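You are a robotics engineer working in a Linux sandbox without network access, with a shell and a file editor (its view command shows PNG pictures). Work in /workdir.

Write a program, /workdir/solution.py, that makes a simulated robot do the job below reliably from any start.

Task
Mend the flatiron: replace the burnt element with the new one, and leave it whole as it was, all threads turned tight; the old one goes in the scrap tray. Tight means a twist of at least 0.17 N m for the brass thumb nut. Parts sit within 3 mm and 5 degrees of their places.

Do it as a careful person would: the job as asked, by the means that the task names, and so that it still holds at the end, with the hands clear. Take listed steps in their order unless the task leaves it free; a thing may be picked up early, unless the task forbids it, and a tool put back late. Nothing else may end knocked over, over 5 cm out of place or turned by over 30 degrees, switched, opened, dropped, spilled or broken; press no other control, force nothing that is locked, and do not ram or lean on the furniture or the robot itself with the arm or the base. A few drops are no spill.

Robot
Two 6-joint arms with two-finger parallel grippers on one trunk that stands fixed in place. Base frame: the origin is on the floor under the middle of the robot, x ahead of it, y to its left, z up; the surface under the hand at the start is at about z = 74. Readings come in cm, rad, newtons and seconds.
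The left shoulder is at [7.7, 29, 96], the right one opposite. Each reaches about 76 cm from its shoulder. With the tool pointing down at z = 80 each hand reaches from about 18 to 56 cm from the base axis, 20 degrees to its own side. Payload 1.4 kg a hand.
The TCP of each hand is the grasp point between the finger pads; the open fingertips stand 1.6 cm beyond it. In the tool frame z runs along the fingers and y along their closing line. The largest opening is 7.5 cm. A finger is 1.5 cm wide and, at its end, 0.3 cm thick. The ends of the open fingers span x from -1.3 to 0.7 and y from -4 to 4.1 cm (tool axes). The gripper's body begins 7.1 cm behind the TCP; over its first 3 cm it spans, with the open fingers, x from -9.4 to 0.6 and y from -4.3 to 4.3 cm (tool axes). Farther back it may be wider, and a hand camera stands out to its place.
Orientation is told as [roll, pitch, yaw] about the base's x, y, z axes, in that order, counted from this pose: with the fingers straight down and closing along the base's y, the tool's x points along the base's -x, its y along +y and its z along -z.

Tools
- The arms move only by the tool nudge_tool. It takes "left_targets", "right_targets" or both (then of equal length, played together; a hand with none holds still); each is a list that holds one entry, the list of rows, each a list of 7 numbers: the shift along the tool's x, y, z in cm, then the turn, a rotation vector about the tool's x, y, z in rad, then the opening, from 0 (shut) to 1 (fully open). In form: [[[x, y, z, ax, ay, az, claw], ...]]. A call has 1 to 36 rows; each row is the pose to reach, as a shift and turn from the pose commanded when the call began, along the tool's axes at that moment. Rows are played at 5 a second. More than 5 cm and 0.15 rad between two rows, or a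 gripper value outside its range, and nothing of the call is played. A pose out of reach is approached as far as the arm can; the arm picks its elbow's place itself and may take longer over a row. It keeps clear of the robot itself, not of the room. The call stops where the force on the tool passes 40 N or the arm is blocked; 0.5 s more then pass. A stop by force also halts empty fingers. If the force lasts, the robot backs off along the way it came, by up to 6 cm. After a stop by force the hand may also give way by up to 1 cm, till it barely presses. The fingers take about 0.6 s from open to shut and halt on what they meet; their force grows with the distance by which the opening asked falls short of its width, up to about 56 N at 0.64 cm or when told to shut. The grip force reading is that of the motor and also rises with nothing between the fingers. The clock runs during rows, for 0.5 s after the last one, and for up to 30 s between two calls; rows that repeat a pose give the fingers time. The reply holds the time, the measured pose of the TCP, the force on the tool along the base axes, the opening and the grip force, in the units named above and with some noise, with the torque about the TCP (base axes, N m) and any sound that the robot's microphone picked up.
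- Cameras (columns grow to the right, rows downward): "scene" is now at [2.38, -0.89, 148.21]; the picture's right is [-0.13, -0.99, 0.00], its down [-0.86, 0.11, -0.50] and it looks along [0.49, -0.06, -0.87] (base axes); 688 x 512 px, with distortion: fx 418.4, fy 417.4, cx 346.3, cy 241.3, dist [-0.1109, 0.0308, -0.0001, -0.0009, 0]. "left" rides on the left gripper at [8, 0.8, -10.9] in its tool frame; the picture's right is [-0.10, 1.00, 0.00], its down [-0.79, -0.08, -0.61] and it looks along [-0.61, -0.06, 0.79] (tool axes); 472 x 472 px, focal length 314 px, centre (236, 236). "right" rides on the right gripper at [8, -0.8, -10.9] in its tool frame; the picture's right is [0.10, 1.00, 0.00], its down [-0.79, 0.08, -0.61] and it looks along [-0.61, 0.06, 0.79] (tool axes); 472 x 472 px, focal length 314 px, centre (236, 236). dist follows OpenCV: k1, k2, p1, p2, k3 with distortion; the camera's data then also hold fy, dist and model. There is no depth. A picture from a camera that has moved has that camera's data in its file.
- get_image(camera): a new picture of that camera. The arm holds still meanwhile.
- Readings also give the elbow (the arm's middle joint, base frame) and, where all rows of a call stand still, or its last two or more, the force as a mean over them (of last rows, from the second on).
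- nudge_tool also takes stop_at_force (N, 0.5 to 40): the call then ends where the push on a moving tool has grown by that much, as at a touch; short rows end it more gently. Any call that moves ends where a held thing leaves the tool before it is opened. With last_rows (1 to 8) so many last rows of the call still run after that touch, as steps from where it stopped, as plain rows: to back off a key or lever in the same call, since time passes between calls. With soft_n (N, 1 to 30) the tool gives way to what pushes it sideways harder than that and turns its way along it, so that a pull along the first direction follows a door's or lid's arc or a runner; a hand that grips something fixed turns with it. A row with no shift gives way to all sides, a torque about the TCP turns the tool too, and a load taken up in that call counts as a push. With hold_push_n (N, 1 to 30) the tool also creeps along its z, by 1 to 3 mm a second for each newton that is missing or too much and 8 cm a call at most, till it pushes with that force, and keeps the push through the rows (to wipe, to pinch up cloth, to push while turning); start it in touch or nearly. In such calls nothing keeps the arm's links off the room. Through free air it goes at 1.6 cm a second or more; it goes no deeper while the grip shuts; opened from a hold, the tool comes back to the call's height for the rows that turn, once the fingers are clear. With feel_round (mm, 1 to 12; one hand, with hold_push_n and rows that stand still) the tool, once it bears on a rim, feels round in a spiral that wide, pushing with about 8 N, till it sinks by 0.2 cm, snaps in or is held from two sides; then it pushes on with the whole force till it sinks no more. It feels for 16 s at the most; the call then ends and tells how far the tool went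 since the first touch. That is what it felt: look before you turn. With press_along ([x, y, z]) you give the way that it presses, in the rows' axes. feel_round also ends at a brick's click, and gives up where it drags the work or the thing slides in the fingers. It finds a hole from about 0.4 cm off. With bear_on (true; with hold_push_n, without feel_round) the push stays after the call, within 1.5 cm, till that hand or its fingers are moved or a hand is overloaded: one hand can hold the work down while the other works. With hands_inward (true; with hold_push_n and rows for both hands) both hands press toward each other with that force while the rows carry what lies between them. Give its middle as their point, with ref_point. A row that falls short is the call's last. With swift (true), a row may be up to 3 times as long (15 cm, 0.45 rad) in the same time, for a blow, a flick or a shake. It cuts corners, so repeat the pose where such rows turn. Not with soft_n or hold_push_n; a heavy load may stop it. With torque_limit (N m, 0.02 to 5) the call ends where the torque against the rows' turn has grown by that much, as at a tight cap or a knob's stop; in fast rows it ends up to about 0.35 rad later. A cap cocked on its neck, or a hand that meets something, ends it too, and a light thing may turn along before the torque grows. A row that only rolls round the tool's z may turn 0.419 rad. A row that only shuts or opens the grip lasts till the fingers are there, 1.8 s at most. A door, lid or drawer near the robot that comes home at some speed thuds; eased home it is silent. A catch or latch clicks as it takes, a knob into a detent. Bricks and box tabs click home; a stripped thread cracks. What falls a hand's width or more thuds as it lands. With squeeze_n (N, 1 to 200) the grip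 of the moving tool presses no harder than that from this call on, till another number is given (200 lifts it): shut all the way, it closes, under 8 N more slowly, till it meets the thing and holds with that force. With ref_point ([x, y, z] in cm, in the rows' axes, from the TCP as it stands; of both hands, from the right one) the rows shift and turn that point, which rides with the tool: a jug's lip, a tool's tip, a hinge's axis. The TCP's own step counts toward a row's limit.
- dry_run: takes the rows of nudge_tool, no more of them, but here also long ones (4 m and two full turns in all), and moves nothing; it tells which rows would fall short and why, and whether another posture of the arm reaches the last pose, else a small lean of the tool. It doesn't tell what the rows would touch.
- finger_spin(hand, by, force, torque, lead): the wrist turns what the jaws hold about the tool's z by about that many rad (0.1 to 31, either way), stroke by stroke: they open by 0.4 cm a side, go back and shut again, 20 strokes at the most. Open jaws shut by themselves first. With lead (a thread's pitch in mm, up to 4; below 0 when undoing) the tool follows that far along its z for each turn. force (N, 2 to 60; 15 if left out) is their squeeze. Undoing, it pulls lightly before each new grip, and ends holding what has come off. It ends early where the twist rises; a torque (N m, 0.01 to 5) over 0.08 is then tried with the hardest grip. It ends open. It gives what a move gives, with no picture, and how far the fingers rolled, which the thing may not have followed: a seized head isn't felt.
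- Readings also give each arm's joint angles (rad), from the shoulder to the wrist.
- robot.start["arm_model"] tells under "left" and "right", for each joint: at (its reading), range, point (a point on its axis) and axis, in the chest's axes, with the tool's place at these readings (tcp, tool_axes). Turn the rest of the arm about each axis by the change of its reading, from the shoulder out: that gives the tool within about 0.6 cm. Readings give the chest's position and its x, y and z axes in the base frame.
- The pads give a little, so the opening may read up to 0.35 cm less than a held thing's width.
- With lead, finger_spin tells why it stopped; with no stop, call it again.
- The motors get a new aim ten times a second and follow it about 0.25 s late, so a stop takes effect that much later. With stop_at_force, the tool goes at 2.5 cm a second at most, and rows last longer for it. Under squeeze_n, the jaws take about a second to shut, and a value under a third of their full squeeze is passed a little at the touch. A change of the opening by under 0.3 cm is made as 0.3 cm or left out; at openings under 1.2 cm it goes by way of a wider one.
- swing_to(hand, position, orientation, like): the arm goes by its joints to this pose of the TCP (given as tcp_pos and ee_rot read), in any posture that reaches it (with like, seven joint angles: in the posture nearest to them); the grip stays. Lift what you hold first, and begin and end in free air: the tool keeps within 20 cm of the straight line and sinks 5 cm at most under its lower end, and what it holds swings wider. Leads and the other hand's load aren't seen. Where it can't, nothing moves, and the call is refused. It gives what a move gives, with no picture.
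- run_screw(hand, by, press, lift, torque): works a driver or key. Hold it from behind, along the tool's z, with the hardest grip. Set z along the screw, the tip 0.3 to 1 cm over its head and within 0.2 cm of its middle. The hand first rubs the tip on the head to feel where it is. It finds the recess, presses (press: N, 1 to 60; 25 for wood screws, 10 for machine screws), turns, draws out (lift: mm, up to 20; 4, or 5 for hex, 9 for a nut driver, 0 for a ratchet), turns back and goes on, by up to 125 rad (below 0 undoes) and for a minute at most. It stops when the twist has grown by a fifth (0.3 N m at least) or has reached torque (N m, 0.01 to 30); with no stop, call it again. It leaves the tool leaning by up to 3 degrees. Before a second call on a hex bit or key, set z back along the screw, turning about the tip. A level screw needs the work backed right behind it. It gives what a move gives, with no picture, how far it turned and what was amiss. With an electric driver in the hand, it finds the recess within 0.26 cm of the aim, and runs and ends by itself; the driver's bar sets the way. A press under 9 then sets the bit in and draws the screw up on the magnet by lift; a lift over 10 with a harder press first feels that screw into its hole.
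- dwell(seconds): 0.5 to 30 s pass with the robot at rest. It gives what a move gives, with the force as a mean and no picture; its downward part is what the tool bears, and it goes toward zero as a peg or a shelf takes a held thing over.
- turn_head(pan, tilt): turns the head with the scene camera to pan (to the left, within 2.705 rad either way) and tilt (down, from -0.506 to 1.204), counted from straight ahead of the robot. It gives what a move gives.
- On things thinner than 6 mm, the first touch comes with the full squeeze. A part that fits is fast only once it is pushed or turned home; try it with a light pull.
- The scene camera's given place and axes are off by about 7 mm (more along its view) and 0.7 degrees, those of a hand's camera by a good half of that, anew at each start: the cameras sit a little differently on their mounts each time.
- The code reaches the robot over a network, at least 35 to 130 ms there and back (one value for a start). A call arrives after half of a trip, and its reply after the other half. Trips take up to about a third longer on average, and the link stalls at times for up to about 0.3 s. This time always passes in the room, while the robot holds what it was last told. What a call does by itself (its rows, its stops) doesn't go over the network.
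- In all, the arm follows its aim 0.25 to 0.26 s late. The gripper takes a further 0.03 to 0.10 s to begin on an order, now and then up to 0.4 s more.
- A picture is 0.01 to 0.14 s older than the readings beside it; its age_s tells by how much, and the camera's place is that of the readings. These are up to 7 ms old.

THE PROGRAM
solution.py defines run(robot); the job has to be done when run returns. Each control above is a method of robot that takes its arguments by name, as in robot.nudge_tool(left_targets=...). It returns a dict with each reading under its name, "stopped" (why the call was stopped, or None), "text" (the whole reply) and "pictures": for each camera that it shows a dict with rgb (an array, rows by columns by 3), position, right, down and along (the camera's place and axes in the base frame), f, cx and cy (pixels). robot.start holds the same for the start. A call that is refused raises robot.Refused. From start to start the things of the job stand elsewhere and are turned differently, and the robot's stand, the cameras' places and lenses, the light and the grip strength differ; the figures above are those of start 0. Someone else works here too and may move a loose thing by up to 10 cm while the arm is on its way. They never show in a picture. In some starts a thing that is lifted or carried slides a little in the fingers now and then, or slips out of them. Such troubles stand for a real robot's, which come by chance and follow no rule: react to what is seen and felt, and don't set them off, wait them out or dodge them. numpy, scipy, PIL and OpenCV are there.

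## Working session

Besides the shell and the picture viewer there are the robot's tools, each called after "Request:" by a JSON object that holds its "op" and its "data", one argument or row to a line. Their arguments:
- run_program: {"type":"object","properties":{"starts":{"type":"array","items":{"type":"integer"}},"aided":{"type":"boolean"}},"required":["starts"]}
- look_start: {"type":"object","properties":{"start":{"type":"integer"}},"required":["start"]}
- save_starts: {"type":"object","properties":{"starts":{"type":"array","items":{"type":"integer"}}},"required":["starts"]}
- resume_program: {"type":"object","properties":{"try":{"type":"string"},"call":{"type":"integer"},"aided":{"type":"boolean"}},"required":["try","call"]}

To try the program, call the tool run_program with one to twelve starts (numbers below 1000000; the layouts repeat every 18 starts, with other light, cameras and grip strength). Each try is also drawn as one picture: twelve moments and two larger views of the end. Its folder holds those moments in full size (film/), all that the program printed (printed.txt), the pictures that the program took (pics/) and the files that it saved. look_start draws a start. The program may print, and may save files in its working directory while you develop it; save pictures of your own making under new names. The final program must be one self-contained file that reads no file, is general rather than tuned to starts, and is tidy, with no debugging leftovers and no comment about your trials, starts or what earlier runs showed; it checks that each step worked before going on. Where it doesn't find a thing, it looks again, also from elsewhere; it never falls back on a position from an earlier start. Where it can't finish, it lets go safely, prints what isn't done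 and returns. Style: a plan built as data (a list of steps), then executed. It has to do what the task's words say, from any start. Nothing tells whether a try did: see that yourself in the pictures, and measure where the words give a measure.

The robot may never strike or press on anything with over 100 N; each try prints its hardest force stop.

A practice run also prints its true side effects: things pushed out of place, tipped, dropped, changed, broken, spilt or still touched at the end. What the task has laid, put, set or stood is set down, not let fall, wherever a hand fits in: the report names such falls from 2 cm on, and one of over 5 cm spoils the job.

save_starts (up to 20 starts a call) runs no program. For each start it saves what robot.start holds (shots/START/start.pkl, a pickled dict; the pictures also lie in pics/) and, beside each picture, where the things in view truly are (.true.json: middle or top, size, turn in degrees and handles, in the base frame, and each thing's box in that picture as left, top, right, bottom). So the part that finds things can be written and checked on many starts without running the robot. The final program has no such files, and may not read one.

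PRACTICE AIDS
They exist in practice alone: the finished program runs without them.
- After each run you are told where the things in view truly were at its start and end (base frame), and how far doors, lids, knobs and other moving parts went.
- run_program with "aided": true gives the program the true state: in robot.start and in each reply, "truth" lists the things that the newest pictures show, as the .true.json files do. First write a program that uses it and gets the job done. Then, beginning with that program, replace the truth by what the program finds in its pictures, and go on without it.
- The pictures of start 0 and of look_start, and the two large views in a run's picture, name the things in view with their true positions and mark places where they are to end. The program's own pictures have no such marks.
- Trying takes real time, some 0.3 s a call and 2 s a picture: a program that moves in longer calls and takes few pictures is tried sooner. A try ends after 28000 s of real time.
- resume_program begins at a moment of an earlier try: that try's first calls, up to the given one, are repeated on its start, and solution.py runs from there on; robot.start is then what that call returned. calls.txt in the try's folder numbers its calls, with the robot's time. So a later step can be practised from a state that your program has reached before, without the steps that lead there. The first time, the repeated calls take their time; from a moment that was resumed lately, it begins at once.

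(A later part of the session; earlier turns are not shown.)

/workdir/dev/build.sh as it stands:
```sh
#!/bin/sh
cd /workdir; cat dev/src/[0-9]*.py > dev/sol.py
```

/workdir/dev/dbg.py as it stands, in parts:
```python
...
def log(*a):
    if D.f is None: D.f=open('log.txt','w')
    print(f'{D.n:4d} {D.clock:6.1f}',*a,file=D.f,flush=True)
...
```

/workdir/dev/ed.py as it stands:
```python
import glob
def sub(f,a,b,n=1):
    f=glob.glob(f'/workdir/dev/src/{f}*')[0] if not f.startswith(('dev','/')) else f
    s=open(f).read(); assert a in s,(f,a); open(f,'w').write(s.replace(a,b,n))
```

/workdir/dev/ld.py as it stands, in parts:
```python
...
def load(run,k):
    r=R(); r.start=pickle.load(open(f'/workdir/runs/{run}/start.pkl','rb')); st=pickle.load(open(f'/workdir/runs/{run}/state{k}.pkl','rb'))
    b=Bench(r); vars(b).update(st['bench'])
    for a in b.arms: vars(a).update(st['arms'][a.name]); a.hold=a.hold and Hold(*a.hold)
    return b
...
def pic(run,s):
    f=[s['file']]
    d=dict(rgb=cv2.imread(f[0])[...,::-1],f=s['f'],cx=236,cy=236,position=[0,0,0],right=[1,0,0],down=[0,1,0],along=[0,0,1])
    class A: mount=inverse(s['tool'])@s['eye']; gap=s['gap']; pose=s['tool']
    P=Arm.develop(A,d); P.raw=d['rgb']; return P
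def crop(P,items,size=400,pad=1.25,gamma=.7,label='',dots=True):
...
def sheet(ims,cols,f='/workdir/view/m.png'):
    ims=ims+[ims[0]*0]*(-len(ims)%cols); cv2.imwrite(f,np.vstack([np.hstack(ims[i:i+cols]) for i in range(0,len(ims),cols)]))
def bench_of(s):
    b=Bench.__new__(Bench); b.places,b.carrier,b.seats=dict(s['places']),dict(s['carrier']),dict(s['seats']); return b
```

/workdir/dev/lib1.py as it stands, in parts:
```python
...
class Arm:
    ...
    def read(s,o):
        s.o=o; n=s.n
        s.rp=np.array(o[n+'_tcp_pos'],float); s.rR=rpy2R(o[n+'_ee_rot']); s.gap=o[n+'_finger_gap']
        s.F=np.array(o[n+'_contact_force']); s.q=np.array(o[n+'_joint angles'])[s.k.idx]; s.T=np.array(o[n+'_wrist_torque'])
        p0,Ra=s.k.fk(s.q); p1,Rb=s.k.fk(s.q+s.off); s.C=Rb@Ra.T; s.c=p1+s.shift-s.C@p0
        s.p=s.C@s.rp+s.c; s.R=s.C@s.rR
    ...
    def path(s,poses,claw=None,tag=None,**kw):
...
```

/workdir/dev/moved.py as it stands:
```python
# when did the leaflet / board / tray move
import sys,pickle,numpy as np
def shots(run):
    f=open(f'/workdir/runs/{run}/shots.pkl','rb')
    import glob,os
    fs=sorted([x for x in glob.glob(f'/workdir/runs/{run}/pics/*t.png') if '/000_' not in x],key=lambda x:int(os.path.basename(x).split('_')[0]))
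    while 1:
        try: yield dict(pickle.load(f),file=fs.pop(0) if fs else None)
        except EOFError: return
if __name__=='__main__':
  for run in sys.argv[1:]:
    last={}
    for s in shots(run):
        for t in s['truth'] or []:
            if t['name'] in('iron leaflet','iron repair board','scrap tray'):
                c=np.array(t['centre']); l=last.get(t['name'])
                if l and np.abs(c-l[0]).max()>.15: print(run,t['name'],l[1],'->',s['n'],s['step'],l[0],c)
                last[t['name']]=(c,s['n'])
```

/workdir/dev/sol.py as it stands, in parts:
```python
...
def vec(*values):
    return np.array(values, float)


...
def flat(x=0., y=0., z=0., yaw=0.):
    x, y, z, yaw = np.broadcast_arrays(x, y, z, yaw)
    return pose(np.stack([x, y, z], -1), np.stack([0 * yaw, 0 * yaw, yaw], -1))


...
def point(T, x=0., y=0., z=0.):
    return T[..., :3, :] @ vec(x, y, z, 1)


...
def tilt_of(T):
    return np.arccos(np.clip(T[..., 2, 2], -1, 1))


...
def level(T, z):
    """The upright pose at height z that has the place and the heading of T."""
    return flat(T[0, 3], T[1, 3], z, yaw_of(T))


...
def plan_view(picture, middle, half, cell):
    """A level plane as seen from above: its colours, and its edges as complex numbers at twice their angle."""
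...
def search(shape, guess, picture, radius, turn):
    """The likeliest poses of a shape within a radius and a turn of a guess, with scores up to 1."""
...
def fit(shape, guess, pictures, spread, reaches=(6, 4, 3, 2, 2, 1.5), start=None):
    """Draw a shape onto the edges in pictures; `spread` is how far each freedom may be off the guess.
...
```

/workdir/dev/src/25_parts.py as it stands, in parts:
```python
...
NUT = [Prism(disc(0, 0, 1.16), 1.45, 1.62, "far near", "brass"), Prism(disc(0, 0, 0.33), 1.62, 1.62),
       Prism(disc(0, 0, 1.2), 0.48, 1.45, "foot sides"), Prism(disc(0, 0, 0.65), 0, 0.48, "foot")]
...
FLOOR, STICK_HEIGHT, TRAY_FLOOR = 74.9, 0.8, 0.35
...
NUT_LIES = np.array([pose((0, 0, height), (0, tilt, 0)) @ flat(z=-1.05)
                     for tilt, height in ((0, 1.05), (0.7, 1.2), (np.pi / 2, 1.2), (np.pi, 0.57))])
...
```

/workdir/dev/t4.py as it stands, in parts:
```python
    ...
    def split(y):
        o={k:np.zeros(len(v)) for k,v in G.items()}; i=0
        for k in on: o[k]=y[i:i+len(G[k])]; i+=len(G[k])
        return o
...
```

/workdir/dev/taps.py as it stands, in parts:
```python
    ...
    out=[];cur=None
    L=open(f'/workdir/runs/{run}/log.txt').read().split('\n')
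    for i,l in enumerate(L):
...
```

```bash
cd /workdir; cat dev/src/20_shapes.py dev/src/30_vision.py; cat dev/ld.py
```

```text
# ------------------------------------------------------------------------------------ shapes

def disc(x, y, radius):
    angles = np.arange(20) * np.pi / 10
    return np.c_[x + radius * np.cos(angles), y + radius * np.sin(angles)]


def slab(x, y, length, width, corner=0.):
    """A rectangle with rounded corners."""
    arc = np.linspace(0, np.pi / 2, 6) if corner else vec(0)
    return np.vstack([
        vec(x + sx * (length / 2 - corner), y + sy * (width / 2 - corner))
        + corner * np.c_[np.cos(arc + k * np.pi / 2), np.sin(arc + k * np.pi / 2)]
        for k, (sx, sy) in enumerate([(1, 1), (-1, 1), (-1, -1), (1, -1)])])


def boat(stations, half_widths):
    side = np.c_[stations, half_widths]
    return np.vstack([side * [1, -1], side[::-1]])


class Prism:
    """A convex upright prism; without height it is a mark or the mouth of a hole.

    Its `edges` are those that show in a picture: the far and the near rim of the top,
    the foot, and the upright sides. `shade` is the look of its top.
    """

    def __init__(self, outline, bottom, top, edges="far near foot sides", shade=None):
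        self.outline, self.bottom, self.top, self.edges, self.shade = outline, bottom, top, edges, shade
        sides = np.roll(outline, -1, 0) - outline
        lengths = np.linalg.norm(sides, axis=1)
        self.normals = unit(sides)[:, ::-1] * [1, -1]
        self.limits = (self.normals * outline).sum(1)
        count = int(np.clip(lengths.sum() / 0.35, 14, 200))
        along = (np.arange(count) + 0.5) * lengths.sum() / count
        self.side = np.searchsorted(np.cumsum(lengths), along)
        self.tangents = np.c_[unit(sides)[self.side], np.zeros(count)]
        rest = along - (np.cumsum(lengths) - lengths)[self.side]
        self.rim = outline[self.side] + rest[:, None] * self.tangents[:, :2]

    def outside(self, points):
        """How far points lie outside the outline."""
        return (points[..., :2] @ self.normals.T - self.limits).max(-1)

    def contour(self, eye):
        """Points of the edges that face an eye or stand out against the background, with tangents."""
        ahead = self.normals @ eye[:2] - self.limits
        height = self.top - self.bottom
        rim = np.c_[self.rim, np.full(len(self.rim), self.top)]
        wall = ahead[self.side] * height / ((eye - rim) ** 2).sum(1)
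        top = np.where(wall > 0, "near" in self.edges, "far" in self.edges)
        foot = ((wall > 0.008) | (eye[2] < self.bottom)) & ("foot" in self.edges)
        points, tangents = [rim[top], rim[foot] - [0, 0, height]], [self.tangents[top], self.tangents[foot]]
        if "sides" in self.edges:
            heights = np.arange(self.bottom + 0.2, self.top - 0.1, 0.3)
            for corner in self.outline[(ahead > 0) != np.roll(ahead > 0, 1)]:
                points.append(np.c_[np.tile(corner, (len(heights), 1)), heights])
                tangents.append(np.tile([0., 0, 1], (len(heights), 1)))
        return np.vstack(points), np.vstack(tangents)

    def hides(self, points, eye):
        normals = np.vstack([np.c_[self.normals, np.zeros(len(self.normals))], [0, 0, 1], [0, 0, -1]])
        room = np.r_[self.limits, self.top, -self.bottom] - 0.02 - points @ normals.T
        rate = (eye - points) @ normals.T + 1e-9
        enter = np.where(rate < 0, room / rate, 0).max(1)
        return enter < np.where(rate > 0, room / rate, 1).min(1)

    def moved(self, T, shown=True):
        outline = self.outline @ flat(yaw=yaw_of(T))[:2, :2].T + T[:2, 3]
        return Prism(outline, self.bottom + T[2, 3], self.top + T[2, 3], *([self.edges, self.shade] if shown else [""]))

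    def corners(self):
        return np.array([(x, y, z) for x, y in self.outline for z in (self.bottom, self.top)])

    def face(self):
        """Points spread over the top."""
        middle, rim = self.rim.mean(0), self.rim[::len(self.rim) // 10]
        spots = np.vstack([middle + share * (rim - middle) for share in (0.5, 0.8)])
        return np.c_[spots, np.full(len(spots), self.top)]


class Wire:
    """A chain of straight edges that hides nothing."""

    def __init__(self, corners):
        legs = [np.linspace(a, b, 5 + int(np.linalg.norm(b - a) / 0.2))[1:-1] for a, b in zip(corners, corners[1:])]
        self.points = np.vstack(legs)
        self.tangents = unit(np.vstack([np.gradient(leg, axis=0) for leg in legs]))

    def contour(self, eye):
        return self.points, self.tangents

    def hides(self, points, eye):
        return np.zeros(len(points), bool)


def hidden(shape, points, eye):
    return np.any([prism.hides(points, eye) for prism in shape], axis=0)


def contour(shape, eye):
    """The edge points of a list of prisms that an eye can see, and their tangents."""
    points, tangents = (np.vstack(column) for column in zip(*(prism.contour(eye) for prism in shape)))
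    seen = ~hidden(shape, points, eye)
    return points[seen], tangents[seen]
# ------------------------------------------------------------------------------------ vision

class Picture:
    """A camera's picture with the camera's pose; `free` marks what the gripper doesn't hide."""

    def __init__(self, data, eye=None):
        self.rgb = cv2.GaussianBlur(np.asarray(data["rgb"], np.float32), (0, 0), 0.6)
        self.focal = vec(data["f"], data.get("fy", data["f"]))
        self.centre = vec(data["cx"], data["cy"]) - 0.5
        self.dist = data.get("dist", np.zeros(5))
        self.given = self.given_pose(data)
        self.eye = self.given if eye is None else eye
        self.free = np.pad(np.ones(np.array(self.rgb.shape[:2]) - 6, np.uint8), 3)

    @staticmethod
    def given_pose(data):
        axes = np.array([data["right"], data["down"], data["along"]]).T
        return pose(data["position"], Rotation.from_matrix(axes).as_rotvec())

    def project(self, points):
        local = (points - self.eye[:3, 3]) @ self.eye[:3, :3]
        x, y = np.moveaxis(local[..., :2] / np.maximum(local[..., 2:], 0.5), -1, 0)
        k1, k2, p1, p2, k3 = self.dist
        r2 = np.minimum(x * x + y * y, 2)
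        radial = 1 + r2 * (k1 + r2 * (k2 + r2 * k3))
        bent = [x * radial + 2 * p1 * x * y + p2 * (r2 + 2 * x * x),
                y * radial + 2 * p2 * x * y + p1 * (r2 + 2 * y * y)]
        return np.stack(bent, -1) * self.focal + self.centre

    def blank(self, points):
        """Leave out the part of the picture that the hull of these points covers."""
        hull = cv2.convexHull(self.project(points).round().astype(np.int32))
        cv2.fillConvexPoly(self.free, hull, 0)
        cv2.polylines(self.free, [hull], True, 0, 5)

    def sample(self, pixels, image=None):
        grid = np.array(pixels, np.float32, ndmin=3)
        values = cv2.remap(self.rgb if image is None else image, grid, None, cv2.INTER_LINEAR,
                           borderMode=cv2.BORDER_REPLICATE)
        return values if np.ndim(pixels) == 3 else values[0]

    def shows(self, points):
        return self.sample(self.project(points), self.free) > 0

    def nearest_edges(self, points, tangents, reach):
        """Seek an edge across each tangent: its pixel, its normal and its clearness from 0 to 1."""
        pixels = self.project(points)
        along = unit(self.project(points + 0.01 * tangents) - pixels)
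        across = along[:, ::-1] * [1, -1]
        offsets = np.arange(-np.ceil(reach) - 1.5, np.ceil(reach) + 1.6, 0.5)
        line = pixels[:, None] + offsets[:, None] * across[:, None]
        colour = sum(self.sample(line + k * along[:, None]) for k in (-1, 0, 1)) / 3
        slope = np.linalg.norm(colour[:, 2:] - colour[:, :-2], axis=2)
        contrast = (slope / (colour[:, 1:-1].mean(2) + 40))[:, 1:-1]
        before, here, after = slope[:, :-2], slope[:, 1:-1], slope[:, 2:]
        offsets = offsets[2:-2]
        merit = ((here >= before) & (here > after)) * contrast / (contrast + 0.3)
        best = np.arange(len(points)), np.argmax(merit * np.exp(-(offsets / reach) ** 2), axis=1)
        finer = 0.25 * (after - before)[best] / np.maximum((2 * here - before - after)[best], 1e-6)
        clear = (merit[best] > 0) * np.clip((contrast[best] - 0.025) / 0.06, 0, 1)
        return pixels + (offsets[best[1]] + np.clip(finer, -0.5, 0.5))[:, None] * across, across, clear


def shade_map(rgb, shade, usual):
    """How well colours suit a shade, from 0 to 1; `usual` is the picture's middle brightness."""
    bright = rgb.max(-1) / usual
    vivid = (rgb.max(-1) - rgb.min(-1)) / (rgb.max(-1) + 8)
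    red = (0.6 - (rgb[..., 1] + 5) / (rgb[..., 0] + 5)) / 0.1
    terms = {"red": [red], "brass": [(vivid - 0.55) / 0.12, 1.5 - red], "grey": [(0.36 - vivid) / 0.1],
             "dark": [(0.6 - bright) / 0.2], "dull": [(0.9 - bright) / 0.2, 1 - red],
             "wood": [(vivid - 0.25) / 0.1, 1 - red, (bright - 0.6) / 0.3]}[shade]
    return np.clip(np.min(terms, axis=0), 0, 1)


def plan_view(picture, middle, half, cell):
    """A level plane as seen from above: its colours, and its edges as complex numbers at twice their angle."""
    x, y = np.meshgrid(*[np.arange(-half, half + 1) * cell] * 2)
    points = middle + np.stack([x, y, 0 * x], -1)
    pixels_per_cell = picture.focal[0] * cell / np.linalg.norm(middle - picture.eye[:3, 3])
    rgb = picture.sample(picture.project(points), cv2.GaussianBlur(picture.rgb, (0, 0), 0.45 * pixels_per_cell))
    free = cv2.erode(picture.shows(points).astype(np.uint8), np.ones((3, 3), np.uint8))
    slope = (cv2.Sobel(rgb, -1, 1, 0) + 1j * cv2.Sobel(rgb, -1, 0, 1)) / 4
    edges = (slope ** 2).sum(-1) / (rgb.mean(-1) + 40) ** 2
    return rgb, (free * edges / (np.abs(edges) + 0.02)).astype(np.complex64), free


def search(shape, guess, picture, radius, turn):
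    """The likeliest poses of a shape within a radius and a turn of a guess, with scores up to 1."""
    size = max(np.linalg.norm(prism.outline, axis=1).max() for prism in shape)
    cell = max(size / 45, 0.08, np.linalg.norm(guess[:3, 3] - picture.eye[:3, 3]) / picture.focal[0])
    shifts, margin = int(radius / cell) + 1, int(size / cell) + 2
    view = functools.cache(lambda z: plan_view(picture, guess[:3, 3] + [0, 0, z], shifts + margin, cell))
    usual = np.median(picture.rgb.max(-1)[picture.free > 0])
    shades = functools.cache(lambda z, shade: shade_map(view(z)[0], shade, usual) * view(z)[2])

    def window(image, spot):
        column, row = np.round(spot[:2] / cell).astype(int) + margin
        return image[row:row + 2 * shifts + 1, column:column + 2 * shifts + 1]

    found = []
    for yaw in yaw_of(guess) + np.linspace(-turn, turn, 2 * int(np.ceil(turn * size / cell / 1.5)) + 1):
        eye, turned = point(inverse(flat(*guess[:3, 3], yaw)) @ picture.eye), flat(yaw=yaw)
        points, tangents = contour(shape, eye)
        chosen = np.flatnonzero(tangents[:, 2] == 0)[::1 + len(points) // 130]
        outline = sum(window(view(spot[2])[1], spot) * -complex(x, -y) ** 2
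                      for spot, (x, y, _) in zip(apply(turned, points[chosen]), apply(turned, tangents[chosen])))
        faces = [window(shades(prism.top, prism.shade), spot) for prism in shape if prism.shade
                 for spot in apply(turned, prism.face()[~hidden(shape, prism.face(), eye)])]
        score = 0.7 * outline.real / len(chosen) + 0.3 * sum(faces) / max(len(faces), 1)
        for _ in range(3):
            row, column = np.unravel_index(score.argmax(), score.shape)
            place = guess[:3, 3] + cell * vec(column - shifts, row - shifts, 0)
            found.append((score[row, column], flat(*place, yaw)))
            score[max(row - 4, 0):row + 5, max(column - 4, 0):column + 5] = -1
    best = []
    for score, T in sorted(found, key=lambda entry: -entry[0]):
        if all(np.linalg.norm(step_between(T, other) * np.repeat([1, size], 3)) > 4 * cell for _, other in best):
            best.append((score, T))
        if len(best) == 3:
            break
    return best


def fit(shape, guess, pictures, spread, reaches=(6, 4, 3, 2, 2, 1.5), start=None):
    """Draw a shape onto the edges in pictures; `spread` is how far each freedom may be off the guess.

    Gives the pose, the share of the edge points in view that lie on an edge, and the share in view.
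    """
    T = guess if start is None else start
    prior = 1 / np.array(spread, float) ** 2
    for reach in reaches:
        slopes, misses, clear, in_view = [], [], [], []
        for picture in pictures:
            points, tangents = contour(shape, point(inverse(T) @ picture.eye))
            shown = picture.shows(apply(T, points))
            in_view.extend(shown)
            if shown.any():
                points, tangents = points[shown], tangents[shown]
                edges, across, clearness = picture.nearest_edges(apply(T, points), tangents @ T[:3, :3].T, reach)
                moved = picture.project(apply(T @ pose(*np.split(1e-4 * np.eye(7, 6), 2, axis=1)), points))
                miss = ((edges - moved) * across).sum(-1)
                slopes.append((miss[6] - miss[:6]).T / 1e-4)
                misses.append(miss[6])
                clear.append(clearness)
        if not misses:
            return T, 0., 0.
        J, miss, clear = np.vstack(slopes), np.concatenate(misses), np.concatenate(clear)
        off, step = step_between(np.eye(4), inverse(guess) @ T), np.zeros(6)
        for scale in (0.6, 0.4, 0.3):
            weight = clear / (1 + ((miss - J @ step) / (scale * reach)) ** 2)
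            step = np.linalg.solve(J.T * weight @ J + np.diag(prior), J.T @ (weight * miss) - prior * off)
        T = T @ pose(step[:3], step[3:])
    return T, np.mean(clear * (np.abs(miss - J @ step) < 1.2)), np.mean(in_view)


# load a saved state into a Bench (offline)
import sys,pickle; sys.path.insert(0,'/workdir/dev')
import sol; from sol import *
np.set_printoptions(precision=2,suppress=True,linewidth=200)
class R:
    class Refused(Exception): pass
def load(run,k):
    r=R(); r.start=pickle.load(open(f'/workdir/runs/{run}/start.pkl','rb')); st=pickle.load(open(f'/workdir/runs/{run}/state{k}.pkl','rb'))
    b=Bench(r); vars(b).update(st['bench'])
    for a in b.arms: vars(a).update(st['arms'][a.name]); a.hold=a.hold and Hold(*a.hold)
    return b
import glob,json
from moved import shots
def pic(run,s):
    f=[s['file']]
    d=dict(rgb=cv2.imread(f[0])[...,::-1],f=s['f'],cx=236,cy=236,position=[0,0,0],right=[1,0,0],down=[0,1,0],along=[0,0,1])
    class A: mount=inverse(s['tool'])@s['eye']; gap=s['gap']; pose=s['tool']
    P=Arm.develop(A,d); P.raw=d['rgb']; return P
def crop(P,items,size=400,pad=1.25,gamma=.7,label='',dots=True):
    pts=[]
    for shape,T in items:
        p=apply(T,contour(shape,point(inverse(T)@P.eye))[0]); pts.append(P.project(p[P.shows(p)]))
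    a=np.vstack(pts); c=(a.min(0)+a.max(0))/2; s=size/((a.max(0)-a.min(0)).max()*pad)
    M=np.array([[-s,0,size/2+s*c[0]],[0,-s,size/2+s*c[1]]]); im=cv2.warpAffine((255*(P.raw/255)**gamma).astype(np.uint8)[...,::-1].copy(),M,(size,size),flags=cv2.INTER_CUBIC)
    for q,col in zip(pts if dots else [],[(0,255,0),(255,0,255),(255,255,0)]):
        for u in q@M[:,:2].T+M[:,2]: cv2.circle(im,tuple((u*16).astype(int)),22,col,-1,cv2.LINE_AA,4)
    cv2.putText(im,str(label),(3,14),0,.5,(0,255,255)); return im
def sheet(ims,cols,f='/workdir/view/m.png'):
    ims=ims+[ims[0]*0]*(-len(ims)%cols); cv2.imwrite(f,np.vstack([np.hstack(ims[i:i+cols]) for i in range(0,len(ims),cols)]))
def bench_of(s):
    b=Bench.__new__(Bench); b.places,b.carrier,b.seats=dict(s['places']),dict(s['carrier']),dict(s['seats']); return b
```

```bash
cd /workdir; sh dev/build.sh; cd dev; cat > t29.py <<'E'
from ld import *
import re
sets=[]
for run in sorted(glob.glob('/workdir/runs/021_start*')):
    run=run.split('/')[-1]; L=open(f'/workdir/runs/{run}/log.txt').read().split('\n'); S=list(shots(run))
    for i,l in enumerate(L):
        if ' NUT ' in l:
            n=int(l.split()[0]); ss=[s for s in S if s['n']<=n][-3:]; nm=' '.join(l.split()[3:5])
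            g=point(ss[-1]['places'][nm]); tr=[t for t in ss[-1]['truth'] if 'nut' in t['name']]
            t=min(tr,key=lambda t:np.linalg.norm(t['centre'][:2]-g[:2])) if tr else None
            if t is not None and np.linalg.norm(t['centre'][:2]-g[:2])>5: t=None
            sets.append((run,n,nm,ss,t))
pickle.dump(sets,open('/tmp/nutsets.pkl','wb')); print(len(sets),collections.Counter(t and t['tilt'] for *_,t in sets))
ims=[]
for run,n,nm,ss,t in [x for x in sets if x[4] and x[4]['tilt']==90][::3][:8]:
    P=[pic(run,s) for s in ss]; g=level(ss[-1]['places'][nm]@flat(z=1.05),FLOOR); spots=[point(search(NUT,g,p,4,0)[0][1]) for p in P]
    F=max(([fit(NUT,flat(*sp,y)@NUT_LIES[2],[p],np.repeat([.3,.01],3),(16,12,8,6,4,3,2)) for sp,p in zip(spots,P)] for y in np.arange(24)*np.pi/12),key=lambda F:sum(f[1] for f in F))
    ims+=[crop(p,[(NUT,f[0])],300,1.6,label=f'{n} {f[1]:.2f}') for p,f in zip(P,F)]
sheet(ims,6)
E
OMP_NUM_THREADS=1 python t29.py
```

```text
65 Counter({90: 19, 0: 18, 40: 17, 39: 6, None: 5})
```

View /workdir/view/m.png

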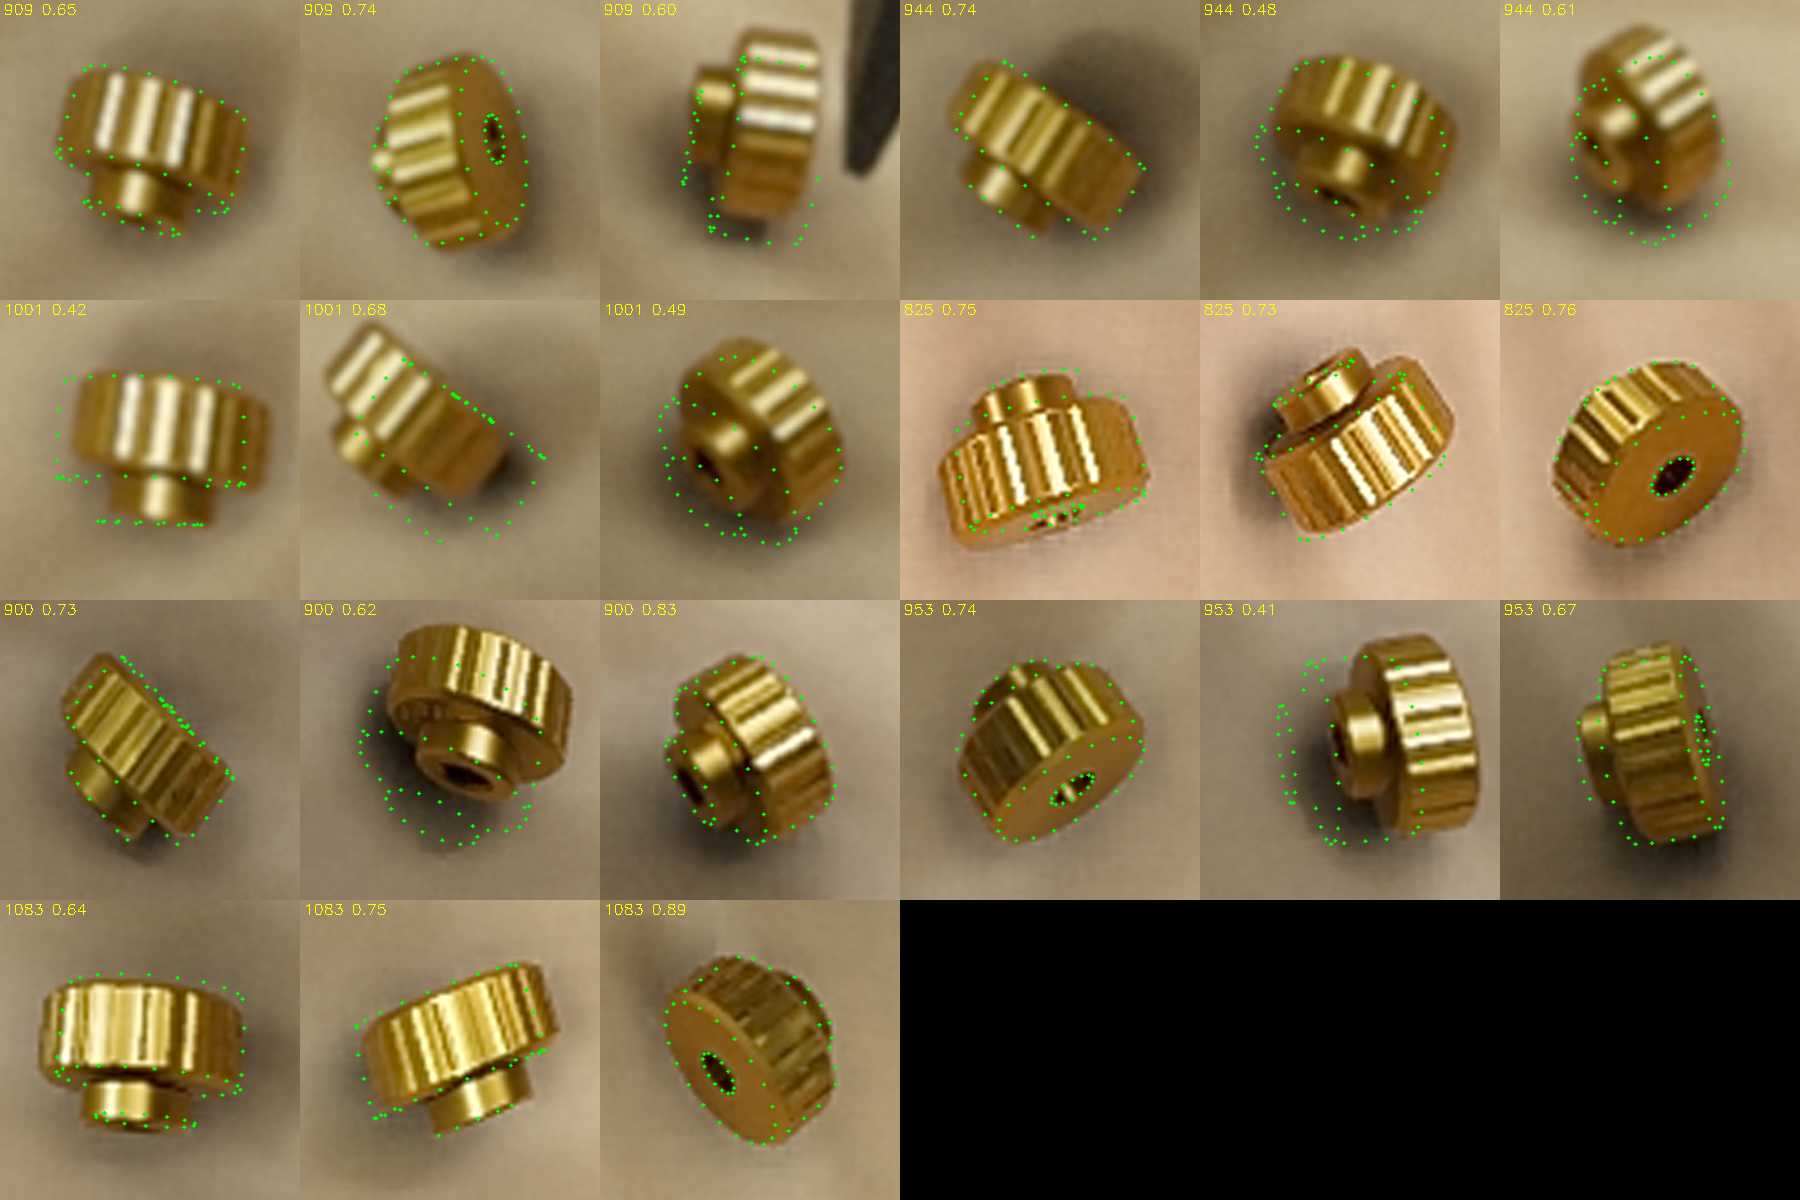

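```bash
cd /workdir; cat > dev/t30.py <<'E'
from ld import *
sets=pickle.load(open('/tmp/nutsets.pkl','rb'))
f0=sol.fit; rec=[]
def f1(*a,**k): o=f0(*a,**k); rec.append(o); return o
sol.fit=f1; out=collections.defaultdict(list)
for run,n,nm,ss,t in sets[int(sys.argv[1])::2]:
    P=[pic(run,s) for s in ss]; b=bench_of(ss[-1]); rec.clear(); ok=recognise_nut(b,nm,P)
    R=rec[:150]
    if len(R)<150: out[t and round(t['tilt'],-1)].append('none'); continue
    sh=np.array([r[1] for r in R]).reshape(50,-1).mean(1); ti=np.degrees([tilt_of(r[0]) for r in R[::3]]); k=sh.argmax()
    out[t and round(t['tilt'],-1)].append(f"{'' if ok else 'X'}{ti[k]:.0f}:{sh[k]:.2f}/{sh[abs(ti-ti[k])>25].max():.2f}")
for k in sorted(out,key=str): print(k,' '.join(out[k]))
E
cat > /tmp/e.py <<'E'
import sys; sys.path.insert(0,'/workdir/dev')
from ed import sub
sub('60','''def recognise_nut(bench, name, pictures):''','''def brass_middle(picture, guess):
    """Where a nut is on the board: the middle of the patch whose colour is more vivid than that round it."""
    spot = point(search(NUT, guess, picture, 4, 0)[0][1])
    rgb, _, free = plan_view(picture, spot + [0, 0, 1.1], 30, 0.1)
    vivid = np.ptp(rgb, axis=-1) / (rgb.max(-1) + 8)
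    rows, columns = np.nonzero(free * vivid > np.median(vivid) + 0.17)
    if len(rows) < 100:
        return spot
    return spot + 0.1 * vec(*np.percentile([columns, rows], [2, 98], axis=1).mean(0) - 30, 0)


def recognise_nut(bench, name, pictures):''')
sub('60','''[point(search(NUT, guess, picture, 4, 0)[0][1]) for picture in pictures], []''','''[brass_middle(picture, guess) for picture in pictures], []''')
E
export OMP_NUM_THREADS=1; cd dev; python t30.py 0 & python t30.py 1; wait; python /tmp/e.py; sh build.sh; echo; python t30.py 0 & python t30.py 1; wait
```

```text
0 0:0.91/0.64 0:0.95/0.70 0:0.92/0.69 0:0.95/0.66 0:0.96/0.70 0:0.95/0.69 0:0.91/0.65 0:0.92/0.67
40 40:0.82/0.52 40:0.69/0.60 40:0.89/0.61 40:0.92/0.66 40:0.89/0.62 40:0.90/0.57 40:0.92/0.60 40:0.87/0.57 40:0.88/0.68 40:0.86/0.60 40:0.87/0.60
90 40:0.65/0.65 X90:0.61/0.55 X90:0.64/0.63 X40:0.57/0.54 90:0.66/0.56 90:0.78/0.66 90:0.79/0.65 40:0.65/0.59 X40:0.61/0.59 X90:0.61/0.57 90:0.70/0.58
None X90:0.47/0.45 X40:0.51/0.47
0 0:0.96/0.61 0:0.98/0.64 0:0.93/0.61 0:0.97/0.65 0:1.00/0.70 0:0.98/0.64 0:0.96/0.69 0:0.92/0.64 0:0.96/0.65 0:0.97/0.66
40 40:0.85/0.53 40:0.83/0.53 40:0.89/0.56 40:0.85/0.50 40:0.92/0.61 40:0.84/0.65 40:0.84/0.54 40:0.94/0.69 40:0.91/0.64 40:0.90/0.61 40:0.86/0.54 40:0.89/0.54
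90 90:0.68/0.58 X40:0.61/0.56 X0:0.63/0.60 90:0.70/0.58 90:0.73/0.64 90:0.68/0.59 X40:0.62/0.59 90:0.76/0.60
None X40:0.71/0.68 X90:0.02/0.01 X40:0.66/0.52

0 0:0.92/0.66 0:0.95/0.70 0:0.93/0.68 0:0.96/0.66 0:0.81/0.63 0:0.95/0.68 0:0.91/0.65 0:0.92/0.65
40 40:0.82/0.50 40:0.88/0.60 40:0.88/0.60 40:0.93/0.59 40:0.88/0.60 40:0.89/0.58 40:0.93/0.65 40:0.88/0.59 40:0.87/0.62 40:0.86/0.60 40:0.89/0.53
90 90:0.71/0.61 90:0.68/0.61 90:0.69/0.61 90:0.75/0.57 90:0.66/0.57 90:0.76/0.61 90:0.79/0.69 90:0.76/0.64 90:0.66/0.60 90:0.73/0.59 90:0.75/0.59
None X90:0.59/0.52 40:0.74/0.71
0 0:0.96/0.61 0:0.98/0.65 0:0.93/0.61 0:0.98/0.65 0:1.00/0.71 0:0.98/0.65 0:0.98/0.68 0:0.92/0.62 0:0.96/0.64 0:0.97/0.58
40 40:0.85/0.53 40:0.84/0.59 40:0.92/0.58 40:0.86/0.50 40:0.93/0.61 40:0.92/0.62 40:0.88/0.55 40:0.94/0.67 40:0.88/0.55 40:0.90/0.61 40:0.86/0.57 40:0.88/0.55
90 90:0.71/0.59 90:0.71/0.64 90:0.76/0.60 90:0.72/0.61 90:0.72/0.59 90:0.85/0.60 X90:0.62/0.61 90:0.69/0.59
None X40:0.71/0.68 X90:0.02/0.01 X40:0.65/0.54
```

```bash
cd /workdir; cat dev/src/10_geometry.py dev/src/45_calibration.py
```

```text
# ---------------------------------------------------------------------------------- geometry

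def vec(*values):
    return np.array(values, float)


def unit(v):
    return v / (np.linalg.norm(v, axis=-1, keepdims=True) + 1e-12)


def wrap(angle):
    return (angle + np.pi) % (2 * np.pi) - np.pi


def pose(position=(0, 0, 0), turn=(0, 0, 0)):
    position, turn = np.broadcast_arrays(np.array(position, float), np.array(turn, float))
    T = np.tile(np.eye(4), position.shape[:-1] + (1, 1))
    T[..., :3, :3] = Rotation.from_rotvec(turn.reshape(-1, 3).copy()).as_matrix().reshape(turn.shape + (3,))
    T[..., :3, 3] = position
    return T


def flat(x=0., y=0., z=0., yaw=0.):
    x, y, z, yaw = np.broadcast_arrays(x, y, z, yaw)
    return pose(np.stack([x, y, z], -1), np.stack([0 * yaw, 0 * yaw, yaw], -1))


def inverse(T):
    return np.linalg.inv(T)


def apply(T, points):
    return np.asarray(points, float) @ np.swapaxes(T[..., :3, :3], -1, -2) + T[..., None, :3, 3]


def point(T, x=0., y=0., z=0.):
    return T[..., :3, :] @ vec(x, y, z, 1)


def yaw_of(T):
    return np.arctan2(T[..., 1, 0], T[..., 0, 0])


def tilt_of(T):
    return np.arccos(np.clip(T[..., 2, 2], -1, 1))


def upright(T):
    return tilt_of(T) < 0.35


def level(T, z):
    """The upright pose at height z that has the place and the heading of T."""
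    return flat(T[0, 3], T[1, 3], z, yaw_of(T))


def raised(T, dz):
    return flat(z=dz) @ T


def step_between(A, B):
    return np.r_[B[:3, 3] - A[:3, 3], Rotation.from_matrix(B[:3, :3] @ A[:3, :3].T).as_rotvec()]


def stepped(T, step):
    """T shifted along the base axes and turned about its own origin."""
    result = pose(turn=step[3:]) @ T
    result[:3, 3] = T[:3, 3] + step[:3]
    return result


def line(A, B, stride):
    """Poses on the straight way from A, left out, to B."""
    step = step_between(A, B)
    count = int(max(np.linalg.norm(step[:3]) / stride, np.linalg.norm(step[3:]) / 0.12)) + 1
    return [stepped(A, step * (k + 1) / count) for k in range(count)]


def apart(A, B):
    return np.linalg.norm(A[..., :2, 3] - B[..., :2, 3], axis=-1)


def downward(x, y, z, yaw=0., pitch=0., roll=0.):
    """A tool pose with the fingers down; at zero yaw the hand's camera is on the -x side."""
    return flat(x, y, z, yaw) @ pose(turn=(0, pitch, 0)) @ pose(turn=(roll, 0, 0)) @ np.diag([-1., 1, -1, 1])




# ------------------------------------------------------------------------------- calibration

def features(picture):
    """Keypoints of a picture as rays in the camera's frame, and their descriptors."""
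    grey = cv2.cvtColor(picture.rgb, cv2.COLOR_RGB2GRAY)
    grey = np.clip(grey * 150 / np.median(grey[picture.free > 0]), 0, 255).astype(np.uint8)
    sift = cv2.SIFT_create(contrastThreshold=0.02, sigma=1.3, enable_precise_upscale=True)
    keys, descriptors = sift.detectAndCompute(grey, cv2.erode(picture.free, np.ones((9, 9), np.uint8)))
    if len(keys) < 20:
        return np.zeros((2, 3)), np.zeros((2, 128), np.float32)
    small = np.array([key.size < 14 for key in keys])
    bent = (np.array([key.pt for key in keys])[small] - picture.centre) / picture.focal
    rays = cv2.undistortPoints(bent[:, None], np.eye(3), picture.dist)[:, 0]
    return np.c_[rays, np.ones(len(rays))], descriptors[small]


def matches(pictures):
    """Rays to the same spot from two pictures: the pictures' numbers and the rays, pair by pair."""
    found, numbers, rays = [features(picture) for picture in pictures], [], []
    for i, j in itertools.combinations(range(len(pictures)), 2):
        pairs = np.array([(found[i][0][best.queryIdx], found[j][0][best.trainIdx])
                          for best, next_best in cv2.BFMatcher().knnMatch(found[i][1], found[j][1], k=2)
                          if best.distance < 0.7 * next_best.distance])
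        if len(pairs) >= 15:
            agree = cv2.findEssentialMat(pairs[:, 0, :2].copy(), pairs[:, 1, :2].copy(), np.eye(3),
                                         cv2.RANSAC, 0.99, 0.0025)[1]
            if agree is not None and agree.sum() >= 12:
                rays.extend(pairs[agree.ravel() > 0])
                numbers.extend([(i, j)] * int(agree.sum()))
    return np.array(numbers), np.array(rays)


def ray_misses(eyes, numbers, rays):
    """The angles by which matched rays fail to meet."""
    first, second = np.einsum("nkab,nkb->kna", eyes[numbers][..., :3, :3], unit(rays))
    baseline = eyes[numbers[:, 0], :3, 3] - eyes[numbers[:, 1], :3, 3]
    one, other = np.cross(baseline, first), np.cross(baseline, second)
    return (one * second).sum(1) / np.sqrt((one ** 2 + other ** 2).sum(1))


def mount_from_fingers(arm, pictures):
    """The pose of a hand's camera on its tool. In the mean of many pictures only the fingers are sharp."""
    mean = Picture({**arm.robot.start["pictures"][arm.name], "rgb": np.mean([p.rgb for p in pictures], 0)}, arm.mount)
    shift, share, _ = fit([Wire(finger[:7]) for finger in fingers(arm.gap)], np.eye(4), [mean],
                          [0.6] * 3 + [0.008] * 3, (30, 20, 15, 10, 6, 4, 3, 2))
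    if share < 0.8:
        raise Trouble(f"the {arm.name} camera doesn't show the fingers")
    return inverse(shift) @ arm.mount


def calibrate(scene, views):
    """Set the offsets of the arms' joints so that all pictures agree; gives the scene camera's error."""
    numbers, rays = matches([scene] + [picture for pictures in views.values() for picture in pictures])
    if len(rays) < 500:
        raise Trouble("the pictures have too little in common")
    numbers, rays = (column[::1 + len(rays) // 8000] for column in (numbers, rays))
    motors = {arm: arm.motors(np.array([picture.tool for picture in views[arm]])) for arm in views}
    mounts = {arm: arm.mount for arm in views}
    spread = np.repeat([0.7, 0.012] + [0.02, 0.045, 0.05, 0.004, 0.7] * len(views), 3)

    def misses(unknowns):
        values = unknowns * spread
        eyes = [scene.given @ pose(values[:3], values[3:6])]
        for arm, own in zip(views, values[6:].reshape(-1, 15)):
            arm.offsets, arm.mount = own[:6], pose(own[6:9], own[9:12]) @ mounts[arm]
            eyes.extend(pose(own[12:]) @ arm.forward(motors[arm] + arm.bend(motors[arm])) @ arm.mount)
        return ray_misses(np.array(eyes), numbers, rays)

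    best = np.zeros(len(spread))
    for scale in (0.05, 0.01, 0.003, 0.0015):
        best = least_squares(lambda x: np.r_[np.arctan(misses(x) / scale) * np.sqrt(600 / len(rays)), x],
                             best, max_nfev=10).x
    if np.median(np.abs(misses(best))) > 0.003:
        raise Trouble("the pictures don't agree")
    for arm, own in zip(views, (best * spread)[6:].reshape(-1, 15)):
        arm.shift(pose(own[12:]))
    return pose(*(best * spread)[:6].reshape(2, 3))
```

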